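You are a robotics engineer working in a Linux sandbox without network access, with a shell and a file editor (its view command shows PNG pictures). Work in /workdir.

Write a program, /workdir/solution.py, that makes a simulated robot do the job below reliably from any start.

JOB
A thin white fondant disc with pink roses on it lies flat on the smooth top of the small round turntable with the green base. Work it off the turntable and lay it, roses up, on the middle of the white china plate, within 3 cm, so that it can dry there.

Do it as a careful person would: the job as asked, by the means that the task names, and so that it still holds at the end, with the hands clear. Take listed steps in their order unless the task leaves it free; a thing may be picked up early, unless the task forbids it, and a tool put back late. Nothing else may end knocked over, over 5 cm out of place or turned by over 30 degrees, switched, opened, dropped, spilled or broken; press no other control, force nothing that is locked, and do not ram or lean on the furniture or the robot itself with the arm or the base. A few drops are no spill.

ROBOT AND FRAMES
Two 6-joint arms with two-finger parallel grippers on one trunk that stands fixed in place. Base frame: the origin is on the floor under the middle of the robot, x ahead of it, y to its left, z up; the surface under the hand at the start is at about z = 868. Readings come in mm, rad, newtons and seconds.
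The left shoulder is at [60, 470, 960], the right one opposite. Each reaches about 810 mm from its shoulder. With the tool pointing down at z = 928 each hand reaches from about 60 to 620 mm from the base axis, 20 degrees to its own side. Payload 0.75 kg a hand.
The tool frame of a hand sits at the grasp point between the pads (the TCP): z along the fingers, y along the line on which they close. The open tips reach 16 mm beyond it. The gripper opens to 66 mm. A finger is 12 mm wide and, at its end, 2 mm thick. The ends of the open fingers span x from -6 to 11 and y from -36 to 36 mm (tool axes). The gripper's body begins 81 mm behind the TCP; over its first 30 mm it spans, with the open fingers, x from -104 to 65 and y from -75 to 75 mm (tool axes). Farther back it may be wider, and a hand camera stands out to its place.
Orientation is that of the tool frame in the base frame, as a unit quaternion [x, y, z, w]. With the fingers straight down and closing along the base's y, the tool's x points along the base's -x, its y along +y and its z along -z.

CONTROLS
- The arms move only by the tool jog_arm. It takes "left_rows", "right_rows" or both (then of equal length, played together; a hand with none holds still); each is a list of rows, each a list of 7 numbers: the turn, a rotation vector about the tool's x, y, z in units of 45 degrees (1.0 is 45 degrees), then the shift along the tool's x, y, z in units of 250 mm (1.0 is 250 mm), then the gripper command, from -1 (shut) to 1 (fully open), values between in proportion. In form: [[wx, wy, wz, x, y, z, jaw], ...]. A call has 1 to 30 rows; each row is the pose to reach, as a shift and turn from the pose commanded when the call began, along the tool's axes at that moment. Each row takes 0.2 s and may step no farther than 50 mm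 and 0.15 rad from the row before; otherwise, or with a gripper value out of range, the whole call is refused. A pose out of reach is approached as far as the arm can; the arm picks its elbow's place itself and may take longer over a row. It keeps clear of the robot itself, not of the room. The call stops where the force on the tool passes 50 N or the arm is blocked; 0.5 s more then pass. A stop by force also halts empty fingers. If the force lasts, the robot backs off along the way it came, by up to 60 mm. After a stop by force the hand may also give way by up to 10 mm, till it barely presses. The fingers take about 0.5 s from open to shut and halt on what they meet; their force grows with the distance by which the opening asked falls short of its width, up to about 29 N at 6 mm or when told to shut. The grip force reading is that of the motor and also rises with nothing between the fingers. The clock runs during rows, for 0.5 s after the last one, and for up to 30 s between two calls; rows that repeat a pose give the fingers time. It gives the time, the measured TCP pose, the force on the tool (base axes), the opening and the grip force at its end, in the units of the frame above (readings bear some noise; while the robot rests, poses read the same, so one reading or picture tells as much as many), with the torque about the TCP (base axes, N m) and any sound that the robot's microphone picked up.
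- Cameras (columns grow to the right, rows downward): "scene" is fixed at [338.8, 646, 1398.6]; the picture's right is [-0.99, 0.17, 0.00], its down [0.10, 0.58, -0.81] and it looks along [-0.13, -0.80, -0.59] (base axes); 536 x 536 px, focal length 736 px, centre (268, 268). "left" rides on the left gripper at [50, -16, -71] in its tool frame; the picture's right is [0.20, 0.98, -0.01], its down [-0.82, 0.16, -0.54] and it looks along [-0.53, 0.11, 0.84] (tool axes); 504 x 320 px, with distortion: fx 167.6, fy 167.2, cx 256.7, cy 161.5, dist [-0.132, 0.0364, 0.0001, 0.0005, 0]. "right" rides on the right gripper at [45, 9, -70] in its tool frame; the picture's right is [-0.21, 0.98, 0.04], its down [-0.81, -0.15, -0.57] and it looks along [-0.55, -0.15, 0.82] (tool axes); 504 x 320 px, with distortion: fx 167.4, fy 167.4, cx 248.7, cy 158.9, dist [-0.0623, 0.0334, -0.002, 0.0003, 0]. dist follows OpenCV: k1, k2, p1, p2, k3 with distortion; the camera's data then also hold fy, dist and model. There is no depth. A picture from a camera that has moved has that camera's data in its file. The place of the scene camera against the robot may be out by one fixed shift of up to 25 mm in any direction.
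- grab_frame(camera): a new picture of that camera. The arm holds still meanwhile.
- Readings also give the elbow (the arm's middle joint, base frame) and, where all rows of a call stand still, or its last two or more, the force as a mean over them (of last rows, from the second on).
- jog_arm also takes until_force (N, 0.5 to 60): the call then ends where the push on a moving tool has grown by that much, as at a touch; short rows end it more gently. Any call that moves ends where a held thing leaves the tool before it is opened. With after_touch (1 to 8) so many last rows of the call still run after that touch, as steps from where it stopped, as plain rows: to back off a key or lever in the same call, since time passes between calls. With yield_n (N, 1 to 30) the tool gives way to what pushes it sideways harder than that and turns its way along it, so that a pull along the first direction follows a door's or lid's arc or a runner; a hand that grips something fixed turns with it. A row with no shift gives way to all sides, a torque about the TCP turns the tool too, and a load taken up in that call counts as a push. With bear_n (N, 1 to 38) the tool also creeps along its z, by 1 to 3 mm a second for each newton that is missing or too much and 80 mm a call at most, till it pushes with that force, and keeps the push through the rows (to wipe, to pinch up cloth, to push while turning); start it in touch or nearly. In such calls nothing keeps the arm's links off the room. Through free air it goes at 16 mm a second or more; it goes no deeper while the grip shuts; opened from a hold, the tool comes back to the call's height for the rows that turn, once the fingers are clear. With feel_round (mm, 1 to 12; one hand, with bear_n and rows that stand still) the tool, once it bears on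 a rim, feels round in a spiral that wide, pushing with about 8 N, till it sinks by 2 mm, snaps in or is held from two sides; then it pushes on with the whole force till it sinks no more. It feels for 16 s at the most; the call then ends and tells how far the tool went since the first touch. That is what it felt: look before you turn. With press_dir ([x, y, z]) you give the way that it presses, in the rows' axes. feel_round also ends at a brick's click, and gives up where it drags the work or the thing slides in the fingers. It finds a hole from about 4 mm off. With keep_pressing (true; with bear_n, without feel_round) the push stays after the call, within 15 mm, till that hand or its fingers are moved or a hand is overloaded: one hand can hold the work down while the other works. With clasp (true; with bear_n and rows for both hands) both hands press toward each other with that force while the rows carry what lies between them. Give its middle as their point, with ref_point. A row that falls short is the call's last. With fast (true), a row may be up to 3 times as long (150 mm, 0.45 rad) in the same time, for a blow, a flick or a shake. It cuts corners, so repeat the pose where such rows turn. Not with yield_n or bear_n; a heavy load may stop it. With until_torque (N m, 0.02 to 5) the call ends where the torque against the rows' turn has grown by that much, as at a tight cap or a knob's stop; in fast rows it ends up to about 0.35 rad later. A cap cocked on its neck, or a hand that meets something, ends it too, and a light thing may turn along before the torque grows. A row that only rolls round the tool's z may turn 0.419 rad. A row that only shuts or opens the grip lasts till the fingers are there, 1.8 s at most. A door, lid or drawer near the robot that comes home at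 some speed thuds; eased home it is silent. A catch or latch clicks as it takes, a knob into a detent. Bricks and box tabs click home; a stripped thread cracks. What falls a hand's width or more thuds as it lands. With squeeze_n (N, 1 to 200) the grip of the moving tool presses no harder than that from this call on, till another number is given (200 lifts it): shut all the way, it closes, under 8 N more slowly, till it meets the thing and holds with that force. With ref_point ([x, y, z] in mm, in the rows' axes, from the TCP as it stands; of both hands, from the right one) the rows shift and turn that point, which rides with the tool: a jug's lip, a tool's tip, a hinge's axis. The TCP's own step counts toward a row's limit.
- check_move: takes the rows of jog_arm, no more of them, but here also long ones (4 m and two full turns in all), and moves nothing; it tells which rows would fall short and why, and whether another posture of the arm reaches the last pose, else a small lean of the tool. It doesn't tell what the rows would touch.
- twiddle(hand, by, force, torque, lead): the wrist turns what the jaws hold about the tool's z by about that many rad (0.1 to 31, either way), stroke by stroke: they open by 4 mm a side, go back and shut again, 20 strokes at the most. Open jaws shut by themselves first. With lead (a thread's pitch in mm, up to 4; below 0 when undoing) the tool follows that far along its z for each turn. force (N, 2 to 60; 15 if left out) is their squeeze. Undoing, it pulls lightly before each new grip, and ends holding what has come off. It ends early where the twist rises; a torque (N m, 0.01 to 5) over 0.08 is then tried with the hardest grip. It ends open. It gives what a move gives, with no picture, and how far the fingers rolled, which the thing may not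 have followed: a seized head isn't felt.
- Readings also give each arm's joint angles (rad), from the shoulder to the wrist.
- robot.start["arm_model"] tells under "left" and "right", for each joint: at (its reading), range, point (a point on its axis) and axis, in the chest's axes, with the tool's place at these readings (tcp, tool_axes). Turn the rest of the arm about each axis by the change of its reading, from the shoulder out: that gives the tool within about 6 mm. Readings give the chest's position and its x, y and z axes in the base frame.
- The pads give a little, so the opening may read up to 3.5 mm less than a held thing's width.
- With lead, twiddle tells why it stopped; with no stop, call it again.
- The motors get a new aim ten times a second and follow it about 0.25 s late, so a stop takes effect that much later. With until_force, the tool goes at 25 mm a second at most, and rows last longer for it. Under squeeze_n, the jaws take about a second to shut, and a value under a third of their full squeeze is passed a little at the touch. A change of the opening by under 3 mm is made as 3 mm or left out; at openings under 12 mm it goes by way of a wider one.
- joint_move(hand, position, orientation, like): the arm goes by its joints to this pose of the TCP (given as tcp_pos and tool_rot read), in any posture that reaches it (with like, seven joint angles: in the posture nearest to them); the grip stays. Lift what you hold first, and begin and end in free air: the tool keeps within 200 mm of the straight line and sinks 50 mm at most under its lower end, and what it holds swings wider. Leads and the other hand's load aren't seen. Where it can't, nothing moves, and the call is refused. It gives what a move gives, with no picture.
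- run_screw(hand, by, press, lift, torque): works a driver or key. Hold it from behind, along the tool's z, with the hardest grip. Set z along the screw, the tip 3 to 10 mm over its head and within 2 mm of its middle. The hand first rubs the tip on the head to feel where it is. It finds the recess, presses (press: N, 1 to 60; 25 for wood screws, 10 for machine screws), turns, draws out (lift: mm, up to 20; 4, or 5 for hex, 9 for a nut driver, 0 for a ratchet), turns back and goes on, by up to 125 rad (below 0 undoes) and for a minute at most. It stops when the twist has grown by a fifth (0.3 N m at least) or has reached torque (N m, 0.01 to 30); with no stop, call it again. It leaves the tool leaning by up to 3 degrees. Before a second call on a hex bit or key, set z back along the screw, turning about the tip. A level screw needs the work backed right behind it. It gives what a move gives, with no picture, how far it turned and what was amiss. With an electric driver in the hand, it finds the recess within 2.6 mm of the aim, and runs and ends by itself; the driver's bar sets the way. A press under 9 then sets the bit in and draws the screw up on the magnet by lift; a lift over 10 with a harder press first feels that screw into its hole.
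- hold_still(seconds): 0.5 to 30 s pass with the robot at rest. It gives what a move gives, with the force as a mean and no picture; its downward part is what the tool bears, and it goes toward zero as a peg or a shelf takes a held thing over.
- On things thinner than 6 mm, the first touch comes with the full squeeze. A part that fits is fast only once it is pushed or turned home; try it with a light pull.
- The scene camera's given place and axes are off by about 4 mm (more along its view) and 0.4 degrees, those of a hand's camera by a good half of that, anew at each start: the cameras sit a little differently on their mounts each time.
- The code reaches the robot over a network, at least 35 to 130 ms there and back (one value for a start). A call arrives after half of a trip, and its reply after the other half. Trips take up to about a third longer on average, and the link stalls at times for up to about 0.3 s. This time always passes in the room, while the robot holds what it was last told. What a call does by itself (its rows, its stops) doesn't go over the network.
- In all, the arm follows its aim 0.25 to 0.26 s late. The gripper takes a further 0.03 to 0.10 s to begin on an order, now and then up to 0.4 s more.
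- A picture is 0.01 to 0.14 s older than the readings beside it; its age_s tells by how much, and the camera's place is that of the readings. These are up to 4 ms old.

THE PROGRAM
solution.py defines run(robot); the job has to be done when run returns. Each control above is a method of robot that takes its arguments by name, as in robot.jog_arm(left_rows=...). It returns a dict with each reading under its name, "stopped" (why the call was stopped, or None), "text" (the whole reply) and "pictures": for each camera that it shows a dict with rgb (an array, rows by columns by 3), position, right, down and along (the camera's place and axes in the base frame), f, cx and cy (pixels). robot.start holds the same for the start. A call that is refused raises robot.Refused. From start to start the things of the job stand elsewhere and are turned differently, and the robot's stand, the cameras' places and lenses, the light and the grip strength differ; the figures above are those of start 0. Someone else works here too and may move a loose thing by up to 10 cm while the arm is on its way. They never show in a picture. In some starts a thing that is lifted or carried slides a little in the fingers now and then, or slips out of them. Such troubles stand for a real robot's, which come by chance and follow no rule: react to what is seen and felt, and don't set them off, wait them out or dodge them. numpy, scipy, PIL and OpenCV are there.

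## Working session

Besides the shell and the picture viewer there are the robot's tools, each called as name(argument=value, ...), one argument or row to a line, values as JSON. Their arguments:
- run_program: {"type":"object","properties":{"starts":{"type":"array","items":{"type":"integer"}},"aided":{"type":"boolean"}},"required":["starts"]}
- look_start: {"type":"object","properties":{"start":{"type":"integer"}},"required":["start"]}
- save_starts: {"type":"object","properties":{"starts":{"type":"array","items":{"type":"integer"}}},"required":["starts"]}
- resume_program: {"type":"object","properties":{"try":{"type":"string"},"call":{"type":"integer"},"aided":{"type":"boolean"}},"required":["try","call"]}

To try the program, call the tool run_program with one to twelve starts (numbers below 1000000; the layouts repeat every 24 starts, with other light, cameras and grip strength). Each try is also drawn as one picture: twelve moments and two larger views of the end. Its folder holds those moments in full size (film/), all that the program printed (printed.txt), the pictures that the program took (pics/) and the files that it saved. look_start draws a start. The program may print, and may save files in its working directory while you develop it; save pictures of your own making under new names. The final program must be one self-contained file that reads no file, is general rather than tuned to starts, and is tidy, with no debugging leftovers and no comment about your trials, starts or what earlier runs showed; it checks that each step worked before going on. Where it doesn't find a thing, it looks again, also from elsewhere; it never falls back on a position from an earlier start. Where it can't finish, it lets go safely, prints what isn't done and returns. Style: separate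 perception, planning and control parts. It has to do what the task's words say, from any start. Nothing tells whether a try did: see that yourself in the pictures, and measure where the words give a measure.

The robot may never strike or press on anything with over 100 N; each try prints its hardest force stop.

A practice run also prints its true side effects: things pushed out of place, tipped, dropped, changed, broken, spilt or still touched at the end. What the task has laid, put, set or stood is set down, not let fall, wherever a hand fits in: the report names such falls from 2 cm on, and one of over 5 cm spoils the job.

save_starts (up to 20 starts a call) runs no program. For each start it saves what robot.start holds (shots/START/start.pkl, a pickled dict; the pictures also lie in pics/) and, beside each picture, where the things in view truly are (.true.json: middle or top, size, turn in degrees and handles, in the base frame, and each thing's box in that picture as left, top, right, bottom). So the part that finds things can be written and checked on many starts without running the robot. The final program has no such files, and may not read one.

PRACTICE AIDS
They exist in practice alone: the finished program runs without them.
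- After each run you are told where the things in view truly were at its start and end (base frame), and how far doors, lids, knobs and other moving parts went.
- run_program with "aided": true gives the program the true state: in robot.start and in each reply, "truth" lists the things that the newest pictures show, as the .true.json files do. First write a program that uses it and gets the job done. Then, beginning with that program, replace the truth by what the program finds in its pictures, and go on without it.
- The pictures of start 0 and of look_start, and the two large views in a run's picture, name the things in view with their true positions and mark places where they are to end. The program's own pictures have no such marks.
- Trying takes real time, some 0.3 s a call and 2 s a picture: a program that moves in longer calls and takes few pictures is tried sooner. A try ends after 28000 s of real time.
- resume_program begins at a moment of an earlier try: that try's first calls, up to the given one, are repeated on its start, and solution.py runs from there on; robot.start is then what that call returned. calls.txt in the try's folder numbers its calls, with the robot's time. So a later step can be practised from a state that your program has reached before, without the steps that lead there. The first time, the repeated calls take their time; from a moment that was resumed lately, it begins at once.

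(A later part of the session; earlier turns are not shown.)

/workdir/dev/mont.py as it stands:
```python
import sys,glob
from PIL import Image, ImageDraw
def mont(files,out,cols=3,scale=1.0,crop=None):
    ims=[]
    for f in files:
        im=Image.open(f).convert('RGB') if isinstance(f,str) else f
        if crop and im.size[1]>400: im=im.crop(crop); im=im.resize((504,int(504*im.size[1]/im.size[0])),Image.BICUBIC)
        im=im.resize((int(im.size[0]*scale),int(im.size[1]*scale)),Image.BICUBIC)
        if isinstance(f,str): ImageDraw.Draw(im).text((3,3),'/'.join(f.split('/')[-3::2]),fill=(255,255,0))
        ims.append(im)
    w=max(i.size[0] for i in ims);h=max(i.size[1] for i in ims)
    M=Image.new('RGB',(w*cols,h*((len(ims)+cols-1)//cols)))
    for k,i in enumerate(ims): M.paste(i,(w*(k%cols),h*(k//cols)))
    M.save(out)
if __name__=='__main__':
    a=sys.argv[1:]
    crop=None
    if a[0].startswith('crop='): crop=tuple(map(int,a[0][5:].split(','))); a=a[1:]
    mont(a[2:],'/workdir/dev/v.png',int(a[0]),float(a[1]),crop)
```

```bash
cd /workdir && cat src/30_plan.py dev/hooks.py dev/build.sh dev/show.sh dev/rakes.sh dev/t_lag.py dev/ed.py
```

```text
# ---------------------------------------------------------------------------
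# Planning
# ---------------------------------------------------------------------------

RAKE_GAP = 30.0          # two fingertips this far apart keep the disc between them
RAKE_HOVER = 1.7         # their height over what the disc lies on
RUN_UP = 9.0             # their distance from the disc as they come down
OVERHANG = 0.62          # wanted of the disc over the turntable's rim, in its radii
BITE = 14.0              # how far the fingers reach over the disc's faces
SLIDE_ON = 4.0           # how far it slides ahead as it comes off the lower finger
TAKE_GAP, LOOSE_GAP = 34.0, 46.0
TAKE_PITCHES = (27, 0), (34, 0.7), (41, 2.6)    # degrees under the level, and the cost of each
LEAVE_PITCHES = (52, 0), (45, 0.7), (38, 2.6)
LAND_PITCH, LEAVE_ROLL = np.radians([38, 78])
TOO_AWKWARD = 16.0       # a way with this cost is not taken

# flip: 1 with the tool's y up, -1 with it down; bend: the side to which the wrist is bent
Grasp = namedtuple("Grasp", "heading pitch flip bend")


def raking_axes(facing, lean):
    """Fingers down with level tips; the camera's side faces that heading, and leans there."""
    x = along(facing)
    return np.column_stack([x, np.cross(-UP, x), -UP]) @ turn([0, -lean, 0])


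def hovering(survey, spot, axes, height):
    """The pose over a spot with the raking fingertips that high over what the disc rests on."""
    lack = height - survey.hover(fingertips(Pose(spot, axes), RAKE_GAP))
    return Pose(spot + lack * UP, axes)


def rake_distance(survey):
    """From the raking fingertips to the middle of the disc that they push."""
    return np.sqrt(survey.disc_radius ** 2 - (RAKE_GAP / 2) ** 2) + TIP_HALF_WIDTH + 0.5


def sloping(heading, pitch):
    return np.cos(pitch) * along(heading) - np.sin(pitch) * UP


def side_pose(grasp, gap, lower_tip, roll=0.0):
    """One finger over the other, both pitched down, with the lower one's tip at that point.

    roll turns the upper finger aside round the lower one, and the camera down.
    """
    z = sloping(grasp.heading, grasp.pitch)
    y = sloping(grasp.heading, grasp.pitch - grasp.flip * np.pi / 2)
    axes = np.column_stack([np.cross(y, z), y, z]) @ turn([0, 0, -grasp.flip * roll])
    return Pose(lower_tip + grasp.flip * gap / 2 * axes[:, 1], axes)


def holding_pose(survey, grasp, far_edge):
    """The pose in which the held disc's far edge is at that point."""
    free = (2 * survey.disc_radius - BITE) * sloping(grasp.heading, grasp.pitch)
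    return side_pose(grasp, DISC_THICKNESS, far_edge - free)


def taking_poses(survey, grasp, middle):
    """The poses for taking a disc with that middle from the turntable's rim, in their order."""
    ahead = along(grasp.heading)
    middle = level(middle) + survey.height("top") * UP
    near_edge, far_edge = middle - survey.disc_radius * ahead, middle + survey.disc_radius * ahead
    under = near_edge + BITE * sloping(grasp.heading, grasp.pitch) - 7 * UP

    def open_at(back, up):
        return side_pose(grasp, TAKE_GAP, under - back * ahead + up * UP)

    return dict(high=open_at(15, 95), above=open_at(26, 45), before=open_at(26, 6),
                under=open_at(0, 0),
                tilted=holding_pose(survey, grasp, far_edge + 2 * UP),
                lifted=holding_pose(survey, grasp, far_edge + 20 * UP))


def laying_poses(survey, grasp, rest):
    """The poses for laying the held disc on the middle of that rest, in their order.

    The disc's far edge lands first. Its near edge then sinks with the lower finger, which rolls
    until the disc slides off its pad.
    """
    ahead = along(grasp.heading)
    middle = level(survey.plate if rest == "plate" else survey.top) + survey.height(rest) * UP
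    middle -= SLIDE_ON * ahead
    near_edge, far_edge = middle - survey.disc_radius * ahead, middle + survey.disc_radius * ahead
    carried = survey.height("top") + 20 - middle[2]
    landing = grasp._replace(pitch=LAND_PITCH)

    def loose(on, up, roll):
        return side_pose(grasp, LOOSE_GAP, near_edge + on * ahead + up * UP, roll)

    return dict(high=holding_pose(survey, landing, far_edge + carried * UP),
                above=holding_pose(survey, landing, far_edge + 18 * UP),
                landed=holding_pose(survey, landing, far_edge + 2 * UP),
                steep=loose(6, 9, 0), rolling=loose(5, 9, LEAVE_ROLL / 2),
                rolled=loose(2, 8, LEAVE_ROLL), out=loose(-12, 10, LEAVE_ROLL),
                away=loose(-25, 75, LEAVE_ROLL))


def hand_outline(pose):
    """Points on the outside of the hand and wrist, without the fingertips."""
    boxes = [((-10, 10), (-55, 55), [-58]), ((-32, 14), (-75, 75), (-81, -103)),
             ((-104, 65), (-25, 25), (-84, -134)), ((-35, 35), (-35, 35), (-164, -234))]
    points = np.array([point for box in boxes for point in itertools.product(*box)], float)
    return pose.place + (points - TIPS) @ pose.axes.T


def clearance(survey, pose):
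    """The hand's least distance from the turntable, the plate, the table, the deck and its arm's foot."""
    points = hand_outline(pose)
    x, z = points[:, 0], points[:, 2]
    drums = [(survey.top, survey.top_radius), (survey.plate, survey.plate_radius),
             (survey.linkage.shoulder + 150 * UP, 90)]
    return np.min([z - survey.height("table"), np.maximum(x - DECK_FRONT, z - DECK_TOP)]
                  + [np.maximum(length((points - lid)[:, :2]) - radius, z - lid[2])
                     for lid, radius in drums])


def plan_swing(survey, pose, angles):
    """The joint angles for a pose with the wrist bent over to its other side.

    None unless the arm has room to go there by its joints.
    """
    for roll, twist in itertools.product((0, -1.6, 1.6), (0, -2, 2)):
        end = survey.angles_for(pose, np.r_[angles[:3], roll, -0.8 * np.sign(angles[4]), twist])
        if end is not None and end[4] * angles[4] < 0:
            room = min(min(clearance(survey, passed), survey.hover(fingertips(passed, FULL_GAP)))
                       for passed in map(survey.hand, np.linspace(angles, end, 10)[1:]))
            return end if room > 25 else None
    return None


def awkwardness(survey, poses, angles, bend=1):
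    """How near the arm comes to its limits or to things on its way through the poses.

    Returns that and the joint angles at the end; infinity and None if there is no such way.
    """
    poses, worst = list(poses), 0.0
    if bend * angles[4] < 0:
        angles, worst = plan_swing(survey, poses[0], angles), 1.5
        if angles is None:
            return np.inf, None
    linkage, start = survey.linkage, survey.hand(angles)
    for end in poses:
        distance, angle = separation(start, end)
        for share in np.linspace(0, 1, 2 + int(max(distance / 60, angle / 0.25)))[1:]:
            pose = between(start, end, share)
            angles = survey.angles_for(pose, angles)
            if angles is None:
                return np.inf, None
            room = np.minimum(angles - linkage.lowest, linkage.highest - angles)
            lacks = np.r_[1 - room / [0.2, 0.2, 0.45, 0.2, 0.2, 0.2], 1 - bend * angles[4] / 0.4,
                          1.5 - clearance(survey, pose) / 16]
            worst = max(worst, 10 * np.square(np.maximum(lacks, 0)).sum())
            if worst > TOO_AWKWARD:
                return np.inf, None
        start = end
    return worst, angles


def cheapest(options, further_cost):
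    """The (cost, option) with the least sum of its own and its further cost; (inf, None) if none."""
    best = np.inf, None
    for cost, option in sorted(options, key=lambda pair: pair[0]):
        if cost >= best[0]:
            break
        cost += further_cost(option)
        if cost < best[0]:
            best = cost, option
    return best


def rim_spot(survey, heading):
    """Where the disc's middle should be for a hand that comes with that heading."""
    return survey.top - along(heading) * (survey.top_radius - (1 - OVERHANG) * survey.disc_radius)


def plan_laying(survey, grasp, rest, angles):
    """The cost and the grasp, turned if need be, with which to lay the disc on that rest."""
    options = [((change / 1.5) ** 2 + ((grasp.heading + change) / 1.2) ** 2 + cost,
                grasp._replace(heading=grasp.heading + change, pitch=np.radians(pitch)))
               for change in np.radians(np.arange(-75, 76, 15)) for pitch, cost in LEAVE_PITCHES]
    return cheapest(options, lambda option: awkwardness(
        survey, laying_poses(survey, option, rest).values(), angles, grasp.bend)[0])


def plan_grasp(survey, angles, raked):
    """The cost and the grasp for the disc as it lies (raked) or as it can be made to lie."""
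    offset = level(survey.top - survey.disc)
    inward = heading_of(offset)
    if raked:
        headings = [(3 * (change / 0.3) ** 2, inward + change) for change in np.linspace(-0.3, 0.3, 7)]
    else:
        headings = [((heading / 0.6) ** 2 + length(offset) / 40 * abs(np.sin(heading - inward)), heading)
                    for heading in np.radians(np.arange(-70, 71, 7))]

    def effort(grasp):
        poses = taking_poses(survey, grasp, survey.disc if raked else rim_spot(survey, grasp.heading))
        cost, lifted = awkwardness(survey, poses.values(), angles, grasp.bend)
        return cost if lifted is None else cost + plan_laying(survey, grasp, "plate", lifted)[0]

    return cheapest([(cost + pitch_cost, Grasp(heading, np.radians(pitch), flip, bend))
                     for cost, heading in headings for pitch, pitch_cost in TAKE_PITCHES
                     for bend in (1, -1) for flip in (-1, 1)], effort)


def plan_raking(survey, way, goal, angles):
    """The hand's axes for raking the disc along a heading to the goal, or None."""
    behind = -along(way) * (survey.disc_radius + RUN_UP)
    options = [(((lean - 0.2) / 0.25) ** 2 + 2 * (side < 0),
                raking_axes(way + np.pi * (side < 0), side * lean))
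               for side in (1, -1) for lean in np.radians([3, 12, 20, 28, 36, 44])]
    return cheapest(options, lambda axes: awkwardness(
        survey, [hovering(survey, spot + behind, axes, height)
                 for spot, height in ((survey.disc, 40), (survey.disc, 0), (goal, 0))], angles)[0])[1]


def plan_stroke(survey, goal, way, most):
    """The disc's next shift toward the goal, about along way; None if it has come far enough."""
    rest = level(goal - survey.disc)
    ahead = rest @ way
    aside = rest - ahead * way
    if survey.rest == "top":
        outward = unit(level(survey.disc - survey.top)) @ way
        if outward > 0.3:
            ahead = min(ahead, (OVERHANG * survey.disc_radius - survey.overhang) / outward)
    if ahead < 1.5:
        return None
    ahead = min(most, ahead if ahead < 9 else ahead - 4)
    return ahead * way + min(length(aside), 0.2 * ahead) * unit(aside)


def plan_view(survey, spot, distance, angles, facing=np.pi):
    """A pose that far over a spot from which the hand's camera sees it well, or None."""
    options = []
    for swing, lean in itertools.product(np.radians([0, -30, 30]), np.radians([12, 24, 36, 48])):
        axes = raking_axes(facing + swing, lean)
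        options.append((swing ** 2 + 3 * lean ** 2, Pose(spot - axes @ [20, 0, distance], axes)))
    return cheapest(options, lambda pose: awkwardness(survey, [pose], angles)[0])[1]


def free_spot(survey, axes, near):
    """The spot next to near where the raking fingertips would stand on the level beside the disc."""
    middle, radius = survey.top, survey.top_radius
    if survey.rest == "plate":
        middle, radius = survey.plate, PLATE_FLOOR * survey.plate_radius
    steps = np.arange(-radius, radius, 2.0)
    spots = middle + np.array(list(itertools.product(steps, steps, [0])))
    corners = (spots[:, None] + fingertips(Pose(np.zeros(3), axes), RAKE_GAP))[..., :2]
    margin = np.minimum(radius - 4 - length(corners - middle[:2]),
                        length(corners - survey.disc[:2]) - survey.disc_radius).min(1)
    return spots[np.argmax(30 * np.minimum(margin, 7) - length((spots - near)[:, :2]))]




# ===== development hooks =====
import sys, pickle, traceback, inspect
np.set_printoptions(precision=1, suppress=True, linewidth=200)
_run = run
class _Rec:
    def __init__(s, robot):
        s.r = robot; s.start = robot.start; s.Refused = robot.Refused; s.log = [('start', {}, robot.start)]; s.T = {}
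        s.note(robot.start)
    def note(s, r):
        for t in r.get('truth') or []: s.T[t['name']] = t
    def __getattr__(s, n):
        def f(**k):
            r = getattr(s.r, n)(**k); s.log.append((n, k, r)); s.note(r)
            if r.get('stopped') or any('sound' in k for k in r): print('   !! call', len(s.log) - 1, r.get('stopped'), {k: v for k, v in r.items() if 'sound' in k})
            return r
        return f
_IMS = []
def _ov(job, pic, tag):
    sv = job.survey; im = pic.rgb.astype(np.uint8).copy(); an = np.linspace(0, 2 * np.pi, 30, endpoint=False)
    for pts, col in ((circle(sv.top, sv.top_radius, an), (0, 0, 255)), (circle(sv.plate, sv.plate_radius, an), (0, 160, 0)), (circle(sv.disc, sv.disc_radius, an[::2]), (255, 120, 0)), (fingertips(job.hand, job.arm.gap), (255, 0, 0))):
        for p in pic.project(pts[pic.shows(pts)]): cv2.circle(im, tuple((p * 16).astype(int)), 14, col, -1, cv2.LINE_AA, 4)
    cv2.putText(im, tag, (4, 14), 0, 0.5, (255, 255, 0), 1); cv2.imwrite('ov_%s.jpg' % tag, im[..., ::-1], [1, 92])
def _who():
    return '/'.join([f.function for f in inspect.stack()[2:5] if f.function not in ('next_step', 'do', 'run', '_look', '_mv')][::-1][-2:])
def _hook(rec):
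    info = []; pics = []
    G = globals(); m0 = measure_marks; c0 = Survey._fit; l0 = Job.look; p0 = Job.picture; v0 = Job.move; g0 = Arm.grip
    def mm(*a):
        r = m0(*a); info.append('m%d' % len(r.numbers) if r.noise < 1 else 'mc'); return r
    def cc(s, *a):
        r = c0(s, *a); n = [len(x.angles) for x in r]; info.append('(%d %d %d)' % (n[0], n[1], sum(n[2:]))); return r
    def pic(s, cam):
        p = p0(s, cam); pics.append((p, '%03d%s' % (len(rec.log) - 1, cam[0]))); info.append('|'); return p
    def _look(s, *a, **k):
        info.clear(); pics.clear(); h0 = s.hand.place - s.survey.top
        r = l0(s, *a, **k); sv = s.survey; T = rec.T
        for p, tag in pics: _ov(s, p, tag)
        x = ''
        if 'pink rose topper' in T and 'turntable plate' in T:
            d = T['pink rose topper']; t = T['turntable plate']
            x = 'TRUE d%s tilt %s top%s spin %s' % (np.array(d['centre']) - t['centre'], d['tilt'], t['centre'][:2], t['now'])
        print('%3d look %-14s' % (len(rec.log) - 1, _who()[-14:]), ''.join(sorted(x[0] for x in r.by_hand)).ljust(3), sv.rest, 'd', (sv.disc - sv.top)[:2], 'oh%.1f' % sv.overhang, 'tip%.1f' % s.tip_height(), 'corr', s.hand.place - sv.top - h0, ' '.join(info), x)
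        return r
    def _mv(s, pose, *a, **k):
        v0(s, pose, *a, **k); print('%3d move %-14s' % (len(rec.log) - 1, _who()[-14:]), pose.place - s.survey.top, 'err', s.hand.place - pose.place, 'gap', s.arm.gap)
    def gr(s, gap, **k):
        g0(s, gap, **k); print('%3d grip' % (len(rec.log) - 1), gap, '->', s.gap, rec.log[-1][2][s.side + '_gripper_force'])
    def wrap(n):
        f = G[n]
        def w(*a, **k):
            r = f(*a, **k)
            if inspect.stack()[1].function != 'effort': print('   ', n, k, (round(float(r[0]), 2), r[1] and (round(np.degrees(r[1].heading)), round(np.degrees(r[1].pitch)), r[1].flip, r[1].bend)) if isinstance(r, tuple) else r if r is None else (r[:, 0] * 10, r[:, 2] * 10))
            return r
        G[n] = w
    for n in ('plan_grasp', 'plan_laying', 'plan_raking'): wrap(n)
    G['measure_marks'] = mm; Survey._fit = cc; Job.look = _look; Job.picture = pic; Job.move = _mv; Arm.grip = gr
    i0 = Job.__init__
    def init(s, r): i0(s, r); rec.job = s
    Job.__init__ = init
def run(robot):
    out = sys.stdout; sys.stdout = open('out.txt', 'w'); rec = _Rec(robot); _hook(rec)
    try: _run(rec)
    except Exception: traceback.print_exc(file=sys.stdout)
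    sv = rec.job.survey
    if sv: print('END top', sv.top, 'R%.1f' % sv.top_radius, 'plate', sv.plate, 'R%.1f' % sv.plate_radius, 'disc', sv.disc, 'r%.1f' % sv.disc_radius, 'mount', sv.belief['mount'], 'calls', len(rec.log))
    sys.stdout.close(); sys.stdout = out
    pickle.dump(rec.log, open('log.pkl', 'wb'))
    print(''.join(l for l in open('out.txt') if l[:3] in ('Set', 'Not', 'The', 'Tra') or '!!' in l)[-700:])
#!/bin/sh
cd /workdir; cat src/*.py > solution.py; [ "$1" = final ] || cat dev/hooks.py >> solution.py
[ -n "$2" ] && echo "$2" >> solution.py
python3 -c "import solution"; rm -rf __pycache__
#!/bin/sh
# show.sh run first last
awk -v a=$2 -v b=$3 '{n=$1+0; if(n>0)c=n} c>=a&&c<=b' /workdir/runs/$1/out.txt | sed -E 's/ top\[[^]]*\]//; s/\([0-9 ]*\) \([0-9 ]*\) (m[0-9c]+ )?\(/\1(/g; s/  +/ /g; s/\[ /[/g; s/\. /  /g; s/  +/ /g' | cut -c1-170
#!/bin/sh
# tip heights and spins while feeling and raking
for d in /workdir/runs/$1_start*; do echo "$(basename $d) feel: $(grep 'l_ground/watch' $d/out.txt | sed -E 's/.*tip([-0-9.]+).*/\1/' | tr '\n' ' ')| rake: $(grep 'rake/watch' $d/out.txt | sed -E 's/.*tip([-0-9.]+).*spin ([-0-9]+).*/\1(\2)/; s/.*tip([-0-9.]+).*/\1/' | tr '\n' ' ')" | cut -c1-260; done
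from lib import *
np.set_printoptions(formatter={'float':lambda x:'%5.1f'%x})
def lags(run,side='right'):
    L=pickle.load(open(f'/workdir/runs/{run}/log.pkl','rb'))
    class R: start=L[0][2]
    a=Arm(R,side);lk=a.linkage;aim=a.angles;out=[]
    for i,(n,k,r) in enumerate(L):
        if n!='jog_arm' or side+'_rows' not in k: continue
        o=lk.pose(aim);aims=[]
        for row in k[side+'_rows']:
            ax=o.axes@turn(np.array(row[:3])*np.pi/4);p=tcp_of(o)+o.axes@np.array(row[3:6])*250+16*ax[:,2]
            aim=lk.angles_for(Pose(p,ax),aim);aims.append(aim)
        q0=a.angles;a._read(r);pose,P,H=lk.forward(a.angles);J=np.cross(H,pose.place-P)
        Jt=np.cross(H,tcp_of(pose)-P)
        out.append((i,q0,a.angles,np.array(aims),J,Jt@r[side+'_wrist_force']/1000+H@r[side+'_ft_torque']))
    return out
if __name__=='__main__':
    for i,q0,q,aims,J,tau in lags(sys.argv[1]):
        if int(sys.argv[2])<=i<=int(sys.argv[3]): print('%3d'%i,'dq',(q-q0)*1000,'lag',(q-aims[-1])*1000,'Jz',J[[1,2,4],2]/100,'tau',tau[[1,2,4]])
def sub(f,*pairs):
    f='/workdir/'+f;s=open(f).read()
    for a,b in pairs:
        assert a in s,(f,a)
        s=s.replace(a,b)
    open(f,'w').write(s)
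def cut(f,a,b,new):
    f='/workdir/'+f;s=open(f).read();i=s.index(a);j=s.index(b,i) if b else len(s)
    open(f,'w').write(s[:i]+new+s[j:])
```

```bash
cd /workdir && cat src/10_perc.py; cat dev/lib.py; ls runs | tail -30
```

```text
# ---------------------------------------------------------------------------
# Perception
# ---------------------------------------------------------------------------

Marks = namedtuple("Marks", "numbers pixels noise")
NO_MARKS = Marks(np.zeros(0, int), np.zeros((0, 2)), 1.0)


class Picture:
    """A picture, its lens, and the best known place and axes of its camera."""

    def __init__(self, data):
        self.rgb = np.asarray(data["rgb"], np.float32)
        self.place = np.array(data["position"], float)
        self.axes = Rotation.from_matrix(
            np.column_stack([data["right"], data["down"], data["along"]])).as_matrix()
        self.focal = np.array([data["f"], data.get("fy") or data["f"]], float)
        self.middle = np.array([data["cx"], data["cy"]], float)
        dist = data.get("dist")
        self.dist = np.zeros(5) if dist is None else np.array(dist, float)
        self.size = np.array(self.rgb.shape[1::-1])

    def lens(self, points):
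        """Pixels of points given in the camera's axes."""
        depth = np.maximum(points[..., 2], 0.2 * length(points))
        x, y = points[..., 0] / depth, points[..., 1] / depth
        k1, k2, p1, p2, k3 = self.dist
        r2 = x * x + y * y
        gain = 1 + r2 * (k1 + r2 * (k2 + r2 * k3))
        return np.stack([x * gain + 2 * p1 * x * y + p2 * (r2 + 2 * x * x),
                         y * gain + p1 * (r2 + 2 * y * y) + 2 * p2 * x * y],
                        -1) * self.focal + self.middle

    def project(self, points):
        return self.lens((points - self.place) @ self.axes)

    def shows(self, points, margin=1.0):
        """Which points lie within the picture's frame."""
        seen = (points - self.place) @ self.axes
        pixels = self.lens(seen)
        inside = np.all((pixels >= margin) & (pixels <= self.size - 1 - margin), -1)
        return inside & (seen[..., 2] > 0.48 * length(seen))

    def rays(self, pixels):
        matrix = np.array([[self.focal[0], 0, self.middle[0]],
                           [0, self.focal[1], self.middle[1]], [0, 0, 1]])
        flat = cv2.undistortPointsIter(np.array(pixels, float).reshape(-1, 1, 2), matrix,
                                       self.dist, None, None, (3, 40, 1e-6)).reshape(-1, 2)
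        return unit(np.column_stack([flat, np.ones(len(flat))])) @ self.axes.T

    def on_level(self, pixels, height):
        """Where the rays through pixels meet the level plane at that height."""
        rays = self.rays(pixels)
        return self.place + rays * ((height - self.place[2]) / np.minimum(rays[:, 2:], -1e-3))

    def sample(self, pixels, image=None):
        pixels = np.asarray(pixels, np.float32)
        return cv2.remap(self.rgb if image is None else image, pixels[..., 0], pixels[..., 1],
                         cv2.INTER_LINEAR, borderMode=cv2.BORDER_REPLICATE)


def pinkness(rgb):
    """Red over green, against the picture's colour cast: roses high, leaves below zero."""
    ratio = np.log((rgb[..., 0] + 25) / (rgb[..., 1] + 25))
    light = rgb.mean(-1)
    return ratio - np.median(ratio[light >= np.percentile(light, 75)])


def pink_blobs(picture, height, radii):
    """Middles of the roundish pink patches on white, as they would lie at that height.

    Only patches whose radius would be within radii count; the pinkest come first.
    """
    pink = cv2.GaussianBlur(pinkness(picture.rgb), (0, 0), 0.6)
    ring = circle(np.zeros(3), 1.0, np.linspace(0, 2 * np.pi, 12, endpoint=False))
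    blobs = []
    for threshold in (0.3, 0.16, 0.08):
        outlines, _ = cv2.findContours((pink > threshold).astype(np.uint8),
                                       cv2.RETR_LIST, cv2.CHAIN_APPROX_NONE)
        for outline in outlines:
            if not 4 <= len(outline) <= 400 or cv2.contourArea(outline, True) > 0:
                continue
            corners = outline[:, 0, None] + 0.5 * np.array([[1, 0], [-1, 0], [0, 1], [0, -1]])
            hull = cv2.convexHull(corners.reshape(-1, 2).astype(np.float32))[:, 0]
            moments = cv2.moments(picture.on_level(hull, height)[:, :2].astype(np.float32))
            area = moments["m00"]
            radius = np.sqrt(area / np.pi)
            if (not radii[0] < radius < radii[1]
                    or (moments["mu20"] + moments["mu02"]) * 2 * np.pi > 1.5 * area ** 2):
                continue
            middle = np.array([moments["m10"] / area, moments["m01"] / area, height])
            if any(length(middle - other) < reach for _, other, reach in blobs):
                continue
            pixels = picture.project(middle + radius * np.array([0.5 * ring, 1.6 * ring]))
            inner, outer = np.median(picture.sample(pixels, pink), 1)
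            inner_green, outer_green = np.median(picture.sample(pixels)[..., 1], 1)
            if inner - outer > 0.08 and outer_green > max(1.08 * inner_green, 35):
                blobs.append((inner - outer, middle, radius))
    blobs.sort(key=lambda blob: -blob[0])
    return np.reshape([middle for _, middle, _ in blobs[:25]], (-1, 3))


def disc_axes(radius, yaw):
    """The two axes, a radius long, of a level disc's painted face."""
    return radius * np.array([along(yaw), along(yaw + np.pi / 2)])


def find_disc(picture, height, radii, expected=None):
    """Search the picture for the roses of a level disc whose face is at that height.

    Returns (middle, radius, yaw) of the best match with a radius within radii, or None.
    A match that agrees with expected, (middle, yaw), needs less to show for itself.
    """
    blobs = pink_blobs(picture, height, ROSE_RADIUS * np.array([0.45 * radii[0], 2 * radii[1]]))
    spots = blobs[:, 0] + 1j * blobs[:, 1]
    roses = ROSES[:, 0] + 1j * ROSES[:, 1]
    matches = set()
    for a, b in itertools.combinations(range(len(spots)), 2):
        if abs(spots[a] - spots[b]) > 1.4 * radii[1]:
            continue
        for i, j in itertools.permutations(range(len(roses)), 2):
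            factor = (spots[a] - spots[b]) / (roses[i] - roses[j])
            if radii[0] <= abs(factor) <= radii[1]:
                misses = np.abs((spots[a] + factor * (roses - roses[i]))[:, None] - spots)
                hit = np.flatnonzero(misses.min(1) < 0.17 * abs(factor))
                matches.add((tuple(hit), tuple(misses.argmin(1)[hit])))
    best, best_score = None, 3.3
    for hit, partners in sorted(matches, key=lambda match: (-len(match[0]), match[1]))[:60]:
        factor, middle = np.polyfit(roses[list(hit)], spots[list(partners)], 1)
        middle = np.array([middle.real, middle.imag, height])
        score = pattern_score(picture, middle, disc_axes(abs(factor), np.angle(factor)))
        score = min(score, len(hit) + 0.6)
        if expected and abs(wrapped(np.angle(factor) - expected[1])) < 0.35:
            score += 1.6 if length(middle - expected[0]) < 15 else 0.8
        if score > best_score:
            best, best_score = (middle, abs(factor), np.angle(factor)), score
    return best


class Face:
    """The disc's painted face as a picture shows it, drawn flat, with its white as 1."""

    def __init__(self, picture, middle, axes, cells):
        steps = np.linspace(-1, 1, cells)
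        self.grid = np.stack(np.meshgrid(steps, steps), -1)
        self.cell_area = (steps[1] - steps[0]) ** 2
        points = middle + self.grid @ axes
        self.to_mark = length(self.grid[None] - MARKS[:, None, None])
        self.shown = picture.shows(points)
        leafless = (self.to_mark[5:].min(0) > 0.17) & (length(self.grid) < 0.92)
        self.blank = leafless & (self.to_mark[:5].min(0) > 1.4 * ROSE_RADIUS)
        rgb = picture.sample(picture.project(points))
        whites = rgb[self.blank & self.shown]
        if len(whites) < 10:
            whites = np.full((1, 3), 255.0)
        light = whites.mean(1)
        self.white = np.median(whites[light >= 0.7 * np.percentile(light, 90)], 0) + 1
        rgb = (rgb / self.white).astype(np.float32)
        dark = rgb.max(-1) < np.where(self.blank, 0.5, 0.35)
        self.hidden = ~self.shown | (dark & leafless & (rgb[..., 0] - rgb[..., 1] < 0.1))
        self.clear = ~ndimage.binary_dilation(self.hidden, iterations=cells // 13)
        weight = (self.blank & self.clear).astype(np.float32)
        shade = ((cv2.GaussianBlur(rgb * weight[..., None], (0, 0), cells / 14) + 0.01)
                 / (cv2.GaussianBlur(weight, (0, 0), cells / 14)[..., None] + 0.01))
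        self.rgb = rgb / shade
        self.pink = self.rgb[..., 0] - self.rgb[..., 1]
        self.green = 1 - self.rgb[..., ::2].mean(-1) - 3 * np.maximum(self.pink - 0.1, 0)


def pattern_score(picture, middle, axes):
    """About how many roses with their leaves show where a disc so placed would have them."""
    face = Face(picture, middle, axes, 40)
    blank = face.clear & face.blank
    if blank.sum() < 60 or face.white.mean() < 35:
        return 0.0
    least_pink = 0.012 + 4 * np.abs(face.pink[blank]).mean()
    least_green = 0.03 + 4 * np.abs(face.green[blank]).mean()
    score = -6 * least_pink
    for rose, leaf in zip(face.to_mark[:5] < ROSE_RADIUS, face.to_mark[5:] < 0.09):
        if face.clear[rose].mean() < 0.5 or face.rgb[rose][:, 0].mean() < 0.4:
            continue
        score += 0.6 * np.clip(face.pink[rose & face.clear].mean() / least_pink - 1, -2, 1)
        if face.clear[leaf].all():
            score += 0.5 * np.clip(face.green[leaf].max() / least_green - 1, -1, 1)
    return score


def measure_marks(picture, middle, axes):
    """The roses and leaves that show whole, near where a rough match of the disc has them.

    If they are too few, the roses of that match stand in for them.
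    """
    face = Face(picture, middle, axes, 130)
    numbers, places = [], []
    for number, distance in enumerate(face.to_mark):
        is_rose = number < len(ROSES)
        reach, area = (0.28, np.pi * ROSE_RADIUS ** 2) if is_rose else (0.18, 0.015)
        outline = picture.project(middle + (MARKS[number] + [[0, 0], [0.1, 0], [0, 0.1]]) @ axes)
        sharpness = np.linalg.svd(outline[1:] - outline[0], compute_uv=False)[1]
        strength = face.pink if is_rose else face.green
        peak = np.percentile(strength[distance < 0.6 * reach], 80 if is_rose else 90)
        if peak < (0.08 if is_rose else 0.25) or sharpness < (0.6 if is_rose else 2.5):
            continue
        labels, count = ndimage.label((strength > 0.45 * peak) & (distance < reach))
        patch = labels == 1 + np.argmax(np.bincount(labels.ravel(), minlength=count + 1)[1:])
        if face.hidden[ndimage.binary_dilation(patch, iterations=3)].any():
            continue
        moments = cv2.moments(cv2.convexHull(face.grid[patch].astype(np.float32)))
        if not 0.35 * area < moments["m00"] < 2.0 * area:
            continue
        numbers.append(number)
        places.append([moments["m10"] / moments["m00"], moments["m01"] / moments["m00"]])
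    if len(numbers) < 3:
        return Marks(np.arange(len(ROSES)), picture.project(middle + ROSES @ axes), 1.5)
    return Marks(np.array(numbers), picture.project(middle + np.array(places) @ axes), 0.5)


def measure_rim(picture, centre, radius, angles, window, line=False):
    """Look across a circle's image, within window pixels, for a step in colour or a dark line.

    Returns the angles at which one shows, its pixels there, and the outward normals.
    """
    points = circle(centre, radius, angles)
    shown = picture.shows(points, margin=window + 3)
    angles, pixels = angles[shown], picture.project(points[shown])
    if not len(angles):
        return angles, pixels, pixels
    tangents = unit(picture.project(circle(centre, radius, angles + 0.01)) - pixels)
    normals = np.column_stack([-tangents[:, 1], tangents[:, 0]])
    offsets = np.arange(-window - 3, window + 3.01, 0.25)
    profiles = picture.sample(pixels[:, None] + offsets[:, None] * normals[:, None])
    light = profiles.mean(-1)
    white = np.percentile(light[:, :8].mean(1), 80) + 1
    if line:
        response = ndimage.gaussian_filter1d(light - light.mean(1, keepdims=True), 4, axis=1, order=2) * 16
        floor = 0.006 * white
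    else:
        response = length(ndimage.gaussian_filter1d(profiles, 3, axis=1, order=1)) * 4 / np.sqrt(3)
        floor = 0.02 * white
    response = response[:, 12:-12]
    best = response.argmax(1)
    good = ((response.max(1) > floor) & (best > 0) & (best < response.shape[1] - 1)
            & (light.min(1) > (0.6 if line else 0.2) * white) & (light[:, :8].mean(1) > 0.6 * white))
    found = pixels + offsets[12 + best][:, None] * normals
    return angles[good], found[good], normals[good]


def find_round(picture, near, within, radii, wall=0.0, avoid=None):
    """Search for a plain, light, round thing with its rim at the height of near.

    Its middle lies within that distance of near, and off the circle avoid, (middle, radius).
    wall is the height of a rim whose lower edge is the outline on the camera's side.
    Returns (middle, radius) or None.
    """
    cell = 2.5
    half = int((within + radii[1] + 20) / cell)
    steps = cell * np.arange(-half, half + 1)
    points = near + np.stack([*np.meshgrid(steps, steps), np.zeros((len(steps),) * 2)], -1)
    shown = picture.shows(points, margin=2)
    flat = np.log(cv2.GaussianBlur(picture.sample(picture.project(points)), (0, 0), 0.9) + 10)
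    light = flat.mean(-1)
    if shown.sum() < 100:
        return None
    lit = shown & (light > np.percentile(light[shown], 90) - 0.9)
    slopes = np.stack(np.gradient(flat, axis=(1, 0)), -1) * shown[..., None, None]
    steepness = np.sqrt((slopes ** 2).sum(-1).mean(-1))
    plain = (lit & (steepness < 0.012)).astype(np.float32)
    angles = np.linspace(0, 2 * np.pi, 48, endpoint=False)
    edges = []
    for angle in angles[:24]:
        across = np.sqrt(((slopes @ along(angle)[:2]) ** 2).mean(-1))
        edges.append((across / (across + 0.02) * (across / (steepness + 1e-9)) ** 8)
                     .astype(np.float32))
    span = int(within / cell)
    middles = points[half - span:half + span + 1, half - span:half + span + 1]
    to_camera = level(picture.place - near) / (picture.place[2] - near[2])

    def shifted(image, offset):
        column, row = half + np.clip(np.rint(offset[:2] / cell).astype(int), span - half, half - span)
        return image[row - span:row + span + 1, column - span:column + span + 1]

    best, best_score = None, 0.25
    for radius in np.arange(radii[0], radii[1] + 1e-6, 2.0):
        rim = inside = 0
        for k, way in enumerate(circle(np.zeros(3), 1.0, angles)):
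            rim = rim + shifted(edges[k % 24], way * (radius + wall * max(0, way @ to_camera)))
            inside = inside + shifted(plain, way * radius * (0.2, 0.44, 0.69)[k % 3])
        score = rim / len(angles) * np.minimum(1, 0.15 + inside / len(angles))
        score[length(middles - near) > within] = 0
        if avoid is not None:
            score[length((middles - avoid[0])[..., :2]) < 0.85 * (avoid[1] + radius)] = 0
        if score.max() > best_score:
            best_score = score.max()
            best = middles[np.unravel_index(score.argmax(), score.shape)], radius
    return best


def measure_finger(picture, edges):
    """Find a dark finger's outline near where its edges, pairs of points, are expected.

    Returns which of the points along them show, their pixels, and the edges' normals there.
    """
    pixels = picture.project(edges)
    ways = unit(pixels[:, -1] - pixels[:, 0])
    normals = np.repeat(np.column_stack([-ways[:, 1], ways[:, 0]]), edges.shape[1], 0)
    pixels = pixels.reshape(-1, 2)
    normals *= np.sign(((pixels - pixels.mean(0)) * normals).sum(1, keepdims=True))
    light = picture.rgb.mean(-1)
    shifts = np.array(list(itertools.product(np.arange(-16, 17), repeat=2)))
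    outside, inside = (picture.sample(pixels + shifts[:, None] + side * normals, light)
                       for side in (1.5, -1.5))
    contrast = np.minimum((outside - inside) / (outside + inside + 10), 0.3)
    pixels = pixels + shifts[contrast.sum(1).argmax()]
    offsets = np.arange(-5, 5.01, 0.125)
    profiles = picture.sample(pixels[:, None] + offsets[:, None] * normals[:, None], light)
    found = offsets[ndimage.gaussian_filter1d(profiles, 5, axis=1, order=1).argmax(1)]
    good = (np.abs(found) < 2.5) & (profiles[:, -12] > 1.4 * profiles[:, 12:40].min(1) + 5)
    return good, (pixels + found[:, None] * normals)[good], normals[good]


import glob,sys,pickle,json
sys.path.insert(0,'/workdir/dev')
src=''.join(open(f).read() for f in sorted(glob.glob('/workdir/src/*.py')))
open('/workdir/dev/_all.py','w').write(src)
from _all import *
from reach import things
from mont import mont
from PIL import Image
np.set_printoptions(precision=1,suppress=True,linewidth=200)
def thing(r,n):
    for t in r.get('truth') or []:
        if t['name']==n: return t
def draw(pic,sets,k=2):
    im=cv2.resize(pic.rgb.astype(np.uint8),None,fx=k,fy=k,interpolation=cv2.INTER_CUBIC)
    for pts,col in sets:
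        for p in np.reshape(pts,(-1,2)):
            if np.abs(p).max()<3000: cv2.circle(im,tuple(((p+.5)*k*16-8).astype(int)),20,col,-1,cv2.LINE_AA,4)
    return Image.fromarray(im)
def overlay(sv,pic,k=2,extra=()):
    an=np.linspace(0,2*np.pi,40,endpoint=False)
    def P(x): x=x[pic.shows(x)]; return pic.project(x)
    return draw(pic,[(P(circle(sv.top,sv.top_radius,an)),(0,0,255)),(P(circle(sv.plate,sv.plate_radius,an)),(0,160,0)),(P(circle(sv.disc,sv.disc_radius,an[::2])),(255,120,0)),(P(sv.disc+MARKS@disc_axes(sv.disc_radius,sv.belief["disc"][3])),(0,255,255))]+[(P(np.reshape(e,(-1,3))),(255,0,0)) for e in extra],k)
004_start8
005_start0
005_start24
006_start3
007_start0
007_start19
008_start0
009_start0
010_start0
010_start1
010_start12
010_start19
010_start3
010_start8
011_start0
011_start10
011_start12
011_start15
011_start2
011_start3
011_start5
011_start8
012_start0
012_start10
012_start3
012_start4
012_start5
012_start6
012_start7
012_start8
```

```bash
cd /workdir/dev && export OMP_NUM_THREADS=1 && python3 t_lag.py 012_start5 0 110 | cut -c1-190; ./show.sh 012_start5 0 75
```

```text
 3 look find_disc top d [20.2 26.3] oh-11.6 tip67.6 corr [0.2 0.7 0.6] | m5 (48 35 0) | (0 0 0) TRUE d[21 27 8.] tilt 0 spin 0.0
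 5 move k_around/reach [-57.7 26.3 145.6] err [0.1 4 -13.6] gap 66.1
 7 look r>/look_around dpt top d [20.7 26.7] oh-11.8 tip152.2 corr [-12.7 -13.5 23.9] | m5 (14 32 0) | m5 (25 49 56) TRUE d[21 27 8.] tilt 0 spin 0.0
 8 move k_around/reach [-21.9 26.7 97.1] err [2.4 -2 -1.1] gap 66.1
 10 look r>/look_around dpt top d [20.9 26.9] oh-11.6 tip94.7 corr [-1.4 -0.2 1.6] | m5 (13 28 0) | m9 (18 47 55) TRUE d[21 27 8.] tilt 0 spin 0.0
 11 move k_around/reach [19.1 25.9 58.3] err [1.9 -1.6 -0.4] gap 66.1
 13 look r>/look_around dpt top d [20.8 27.1] oh-11.4 tip55.1 corr [-1.4 -0.1 -0.7] | m5 (22 22 0) | m10 (8 36 32) TRUE d[21 27 8.] tilt 0 spin 0.0
 plan_grasp {'raked': False} (1.93, (14, 27, -1, 1))
 plan_raking {} (array([-7.2, -3.6, -5.9]), array([5.2, 2.6, -8.1]))
 14 grip 30.0 -> 30.1 0.0
 15 move ng_to_rim/rake [61.5 47.6 27.8] err [0.5 -0.5 -12.8] gap 30.1
 17 look rake/watch dpt top d [20.7 27.3] oh-11.2 tip12.8 corr [0.5 -0.1 0.7] | m5 (28 14 0) | m7 (16 23 11) TRUE d[21 27 8.] tilt 0 spin 0.0
 18 move ke/feel_ground [47.7 -24.3 18.8] err [-0 -1.5 -11.8] gap 30.1
 20 look l_ground/watch dpt top d [2.6 -19.7] oh-25.9 tip5.0 corr [0.5 2 0.7] | (44 0 0) | m7 (15 18 30) TRUE d[3 -20 8.] tilt 0 spin -7.5
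Setback: the disc is not where it was expected
 21 move back_off/shift [32.9 -31.5 32.4] err [-1.3 2.3 -0.9] gap 30.1
 22 move back_off/shift [31.6 -29.2 65 ] err [1.9 0.3 8.4] gap 30.1
 24 look find_disc pt top d [2.3 -19.9] oh-25.7 tip70.5 corr [-0.7 0.6 0 ] | m5 (32 8 0) | (19 32 40) TRUE d[2 -20 8.] tilt 0 spin -7.5
 25 move k_around/reach [-20.1 -19.9 104.2] err [0.3 1.9 2.4] gap 30.1
 27 look r>/look_around dpt top d [2.4 -20 ] oh-25.5 tip103.4 corr [2.1 -0.3 -1 ] | m5 (11 20 0) | m10 (14 48 59) TRUE d[2 -20 8.] tilt 0 spin -7.5
 28 move k_around/reach [0.3 -20 58.5] err [-0.9 -0.3 -4.1] gap 30.1
 30 look r>/look_around dpt top d [2.4 -20.1] oh-25.5 tip52.8 corr [0.4 -0.4 0.3] | m5 (21 16 0) | m10 (9 38 51) TRUE d[2 -20 8.] tilt 0 spin -7.5
 plan_grasp {'raked': False} (1.89, (-7, 27, -1, 1))
 plan_raking {} (array([-8.2, 3.3, -4.7]), array([4.3, -1.8, -8.8]))
 31 grip 30.0 -> 30.1 0.1
 32 move ng_to_rim/rake [44.7 -37.3 27.3] err [0.2 -1 0.4] gap 30.1
 34 look rake/watch t top d [2.3 -20 ] oh-25.5 tip26.6 corr [-1.2 1.4 1.4] | m5 (27 0 0) | (0 32 27) TRUE d[2 -20 8.] tilt 0 spin -7.5
 35 move ke/feel_ground [45.5 -36.5 18.3] err [-0.1 0.4 -6.7] gap 30.1
 37 look l_ground/watch dt top d [2 -19.6] oh-25.9 tip8.8 corr [0.5 -0.4 -0.5] | m4 (28 0 0) | m6 (0 28 26) TRUE d[2 -20 8.] tilt 0 spin -7.5
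 38 move ke/feel_ground [45.3 -36 10.3] err [0.1 -0.3 -2.6] gap 30.1
 40 look l_ground/watch dt top d [1.7 -19.5] oh-26.0 tip5.7 corr [-0.3 -0.2 0.3] | m3 (27 0 0) | m6 (0 26 31) TRUE d[2 -20 8.] tilt 0 spin -7.5
 43 look l_ground/watch dt top d [1.6 -19.5] oh-26.0 tip0.6 corr [-0.3 0 -0 ] | m3 (29 0 0) | m6 (0 25 27) TRUE d[2 -20 8.] tilt 0 spin -7.4
 46 look l_ground/watch dt top d [1.5 -19.4] oh-26.1 tip0.6 corr [-0.5 -0.3 0.1] | mc (29 0 0) | m6 (0 24 27) TRUE d[2 -20 8.] tilt 0 spin -6.9
 47 move l_ground/shift [45.4 -36.6 16.4] err [0.2 -2 1.6] gap 30.1
 48 move ng_to_rim/rake [43.9 -36.6 12.3] err [0.4 -0.8 -2.8] gap 30.1
 50 look rake/watch dt top d [1.4 -19.3] oh-25.9 tip7.0 corr [0.3 0.1 -0.1] | m3 (29 0 0) | m6 (0 27 32) TRUE d[2 -20 8.] tilt 0 spin -7.6
 51 move ng_to_rim/rake [43.8 -36.6 4 ] err [-0.1 -0.3 0.1] gap 30.1
 53 look rake/watch dt top d [1.4 -19.3] oh-25.9 tip1.7 corr [-0.1 0.1 -0.1] | m3 (27 0 0) | m6 (0 24 28) TRUE d[2 -20 8.] tilt 0 spin -7.6
 54 move ng_to_rim/rake [33.4 -32.5 4 ] err [0 -0 -0.9] gap 30.1
 56 look rake/watch dt top d [-1.8 -18.2] oh-26.9 tip0.5 corr [0.4 -0.3 -0.3] | m3 (24 9 0) | m9 (0 24 32) TRUE d[-2 -19 8.] tilt 0 spin -7.6
 57 move ng_to_rim/rake [20.2 -27.1 4 ] err [-0.2 -0.3 -0.3] gap 30.1
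 59 look rake/watch dt top d [-14.9 -13.1] oh-25.4 tip1.3 corr [0.3 -0.3 -0.1] | m3 (20 15 0) | m9 (0 23 35) TRUE d[-15 -13 8.] tilt 0 spin -7.7
 60 move ng_to_rim/rake [7.1 -21.8 4 ] err [0.9 -0.1 1.3] gap 30.1
 62 look rake/watch dt top d [-26.5 -8.4] oh-17.5 tip2.8 corr [-0 -0.8 -0.1] | mc (16 17 0) | m9 (0 29 34) TRUE d[-27 -8 8.] tilt 0 spin -7.9
 63 move ng_to_rim/rake [-4.4 -17.1 4 ] err [1.8 1.2 2.8] gap 30.1
 65 look rake/watch dt top d [-34.5 -4 ] oh-10.6 tip4.4 corr [0.4 -0.1 -0 ] | (15 24 0) | m9 (0 32 37) TRUE d[-35 -4 8.] tilt 0 spin -7.9
 66 move ng_to_rim/rake [-12.8 -13.7 4 ] err [0.8 1 2.8] gap 30.1
 68 look rake/watch dt top d [-35.1 -3.4] oh-10.0 tip4.4 corr [0.1 0.5 0.1] | (13 24 0) | m9 (0 30 31) TRUE d[-36 -3 8.] tilt 0 spin -7.9
Setback: the disc did not stay between the fingertips
 69 move back_off/shift [-25 -7 33.3] err [0.4 0.4 3.2] gap 30.1
 70 move back_off/shift [-24.6 -6.6 65 ] err [-0.4 1.8 0.3] gap 30.1
 72 look find_disc dt top d [-35.1 -3.5] oh-10.1 tip61.6 corr [0.5 -0.3 -1.1] | m5 (0 27 0) | m10 (0 47 65) TRUE d[-36 -3 8.] tilt 0 spin -7.9
 73 move k_around/reach [-57.5 -3.5 104.2] err [-2.4 -1.2 -0.9] gap 30.1
 75 look r>/look_around dpt top d [-35.1 -3.4] oh-10.0 tip100.1 corr [0.6 0.6 -1.2] | m5 (0 27 0) | m10 (22 45 61) TRUE d[-36 -3 8.] tilt 0 spin -7.9Traceback (most recent call last):
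  File "/workdir/dev/t_lag.py", line 18, in <module>
    for i,q0,q,aims,J,tau in lags(sys.argv[1]):
                             ~~~~^^^^^^^^^^^^^
  File "/workdir/dev/t_lag.py", line 12, in lags
    aim=lk.angles_for(Pose(p,ax),aim);aims.append(aim)
  File "/workdir/dev/_all.py", line 153, in angles_for
    now, points, hinges = self.forward(angles)
                          ~~~~~~~~~~~~^^^^^^^^
  File "/workdir/dev/_all.py", line 138, in forward
    for point, hinge, angle in zip(self.points, self.hinges, angles - self.zero):
                                                             ~~~~~~~^~~~~~~~~~~
TypeError: unsupported operand type(s) for -: 'NoneType' and 'float'
```

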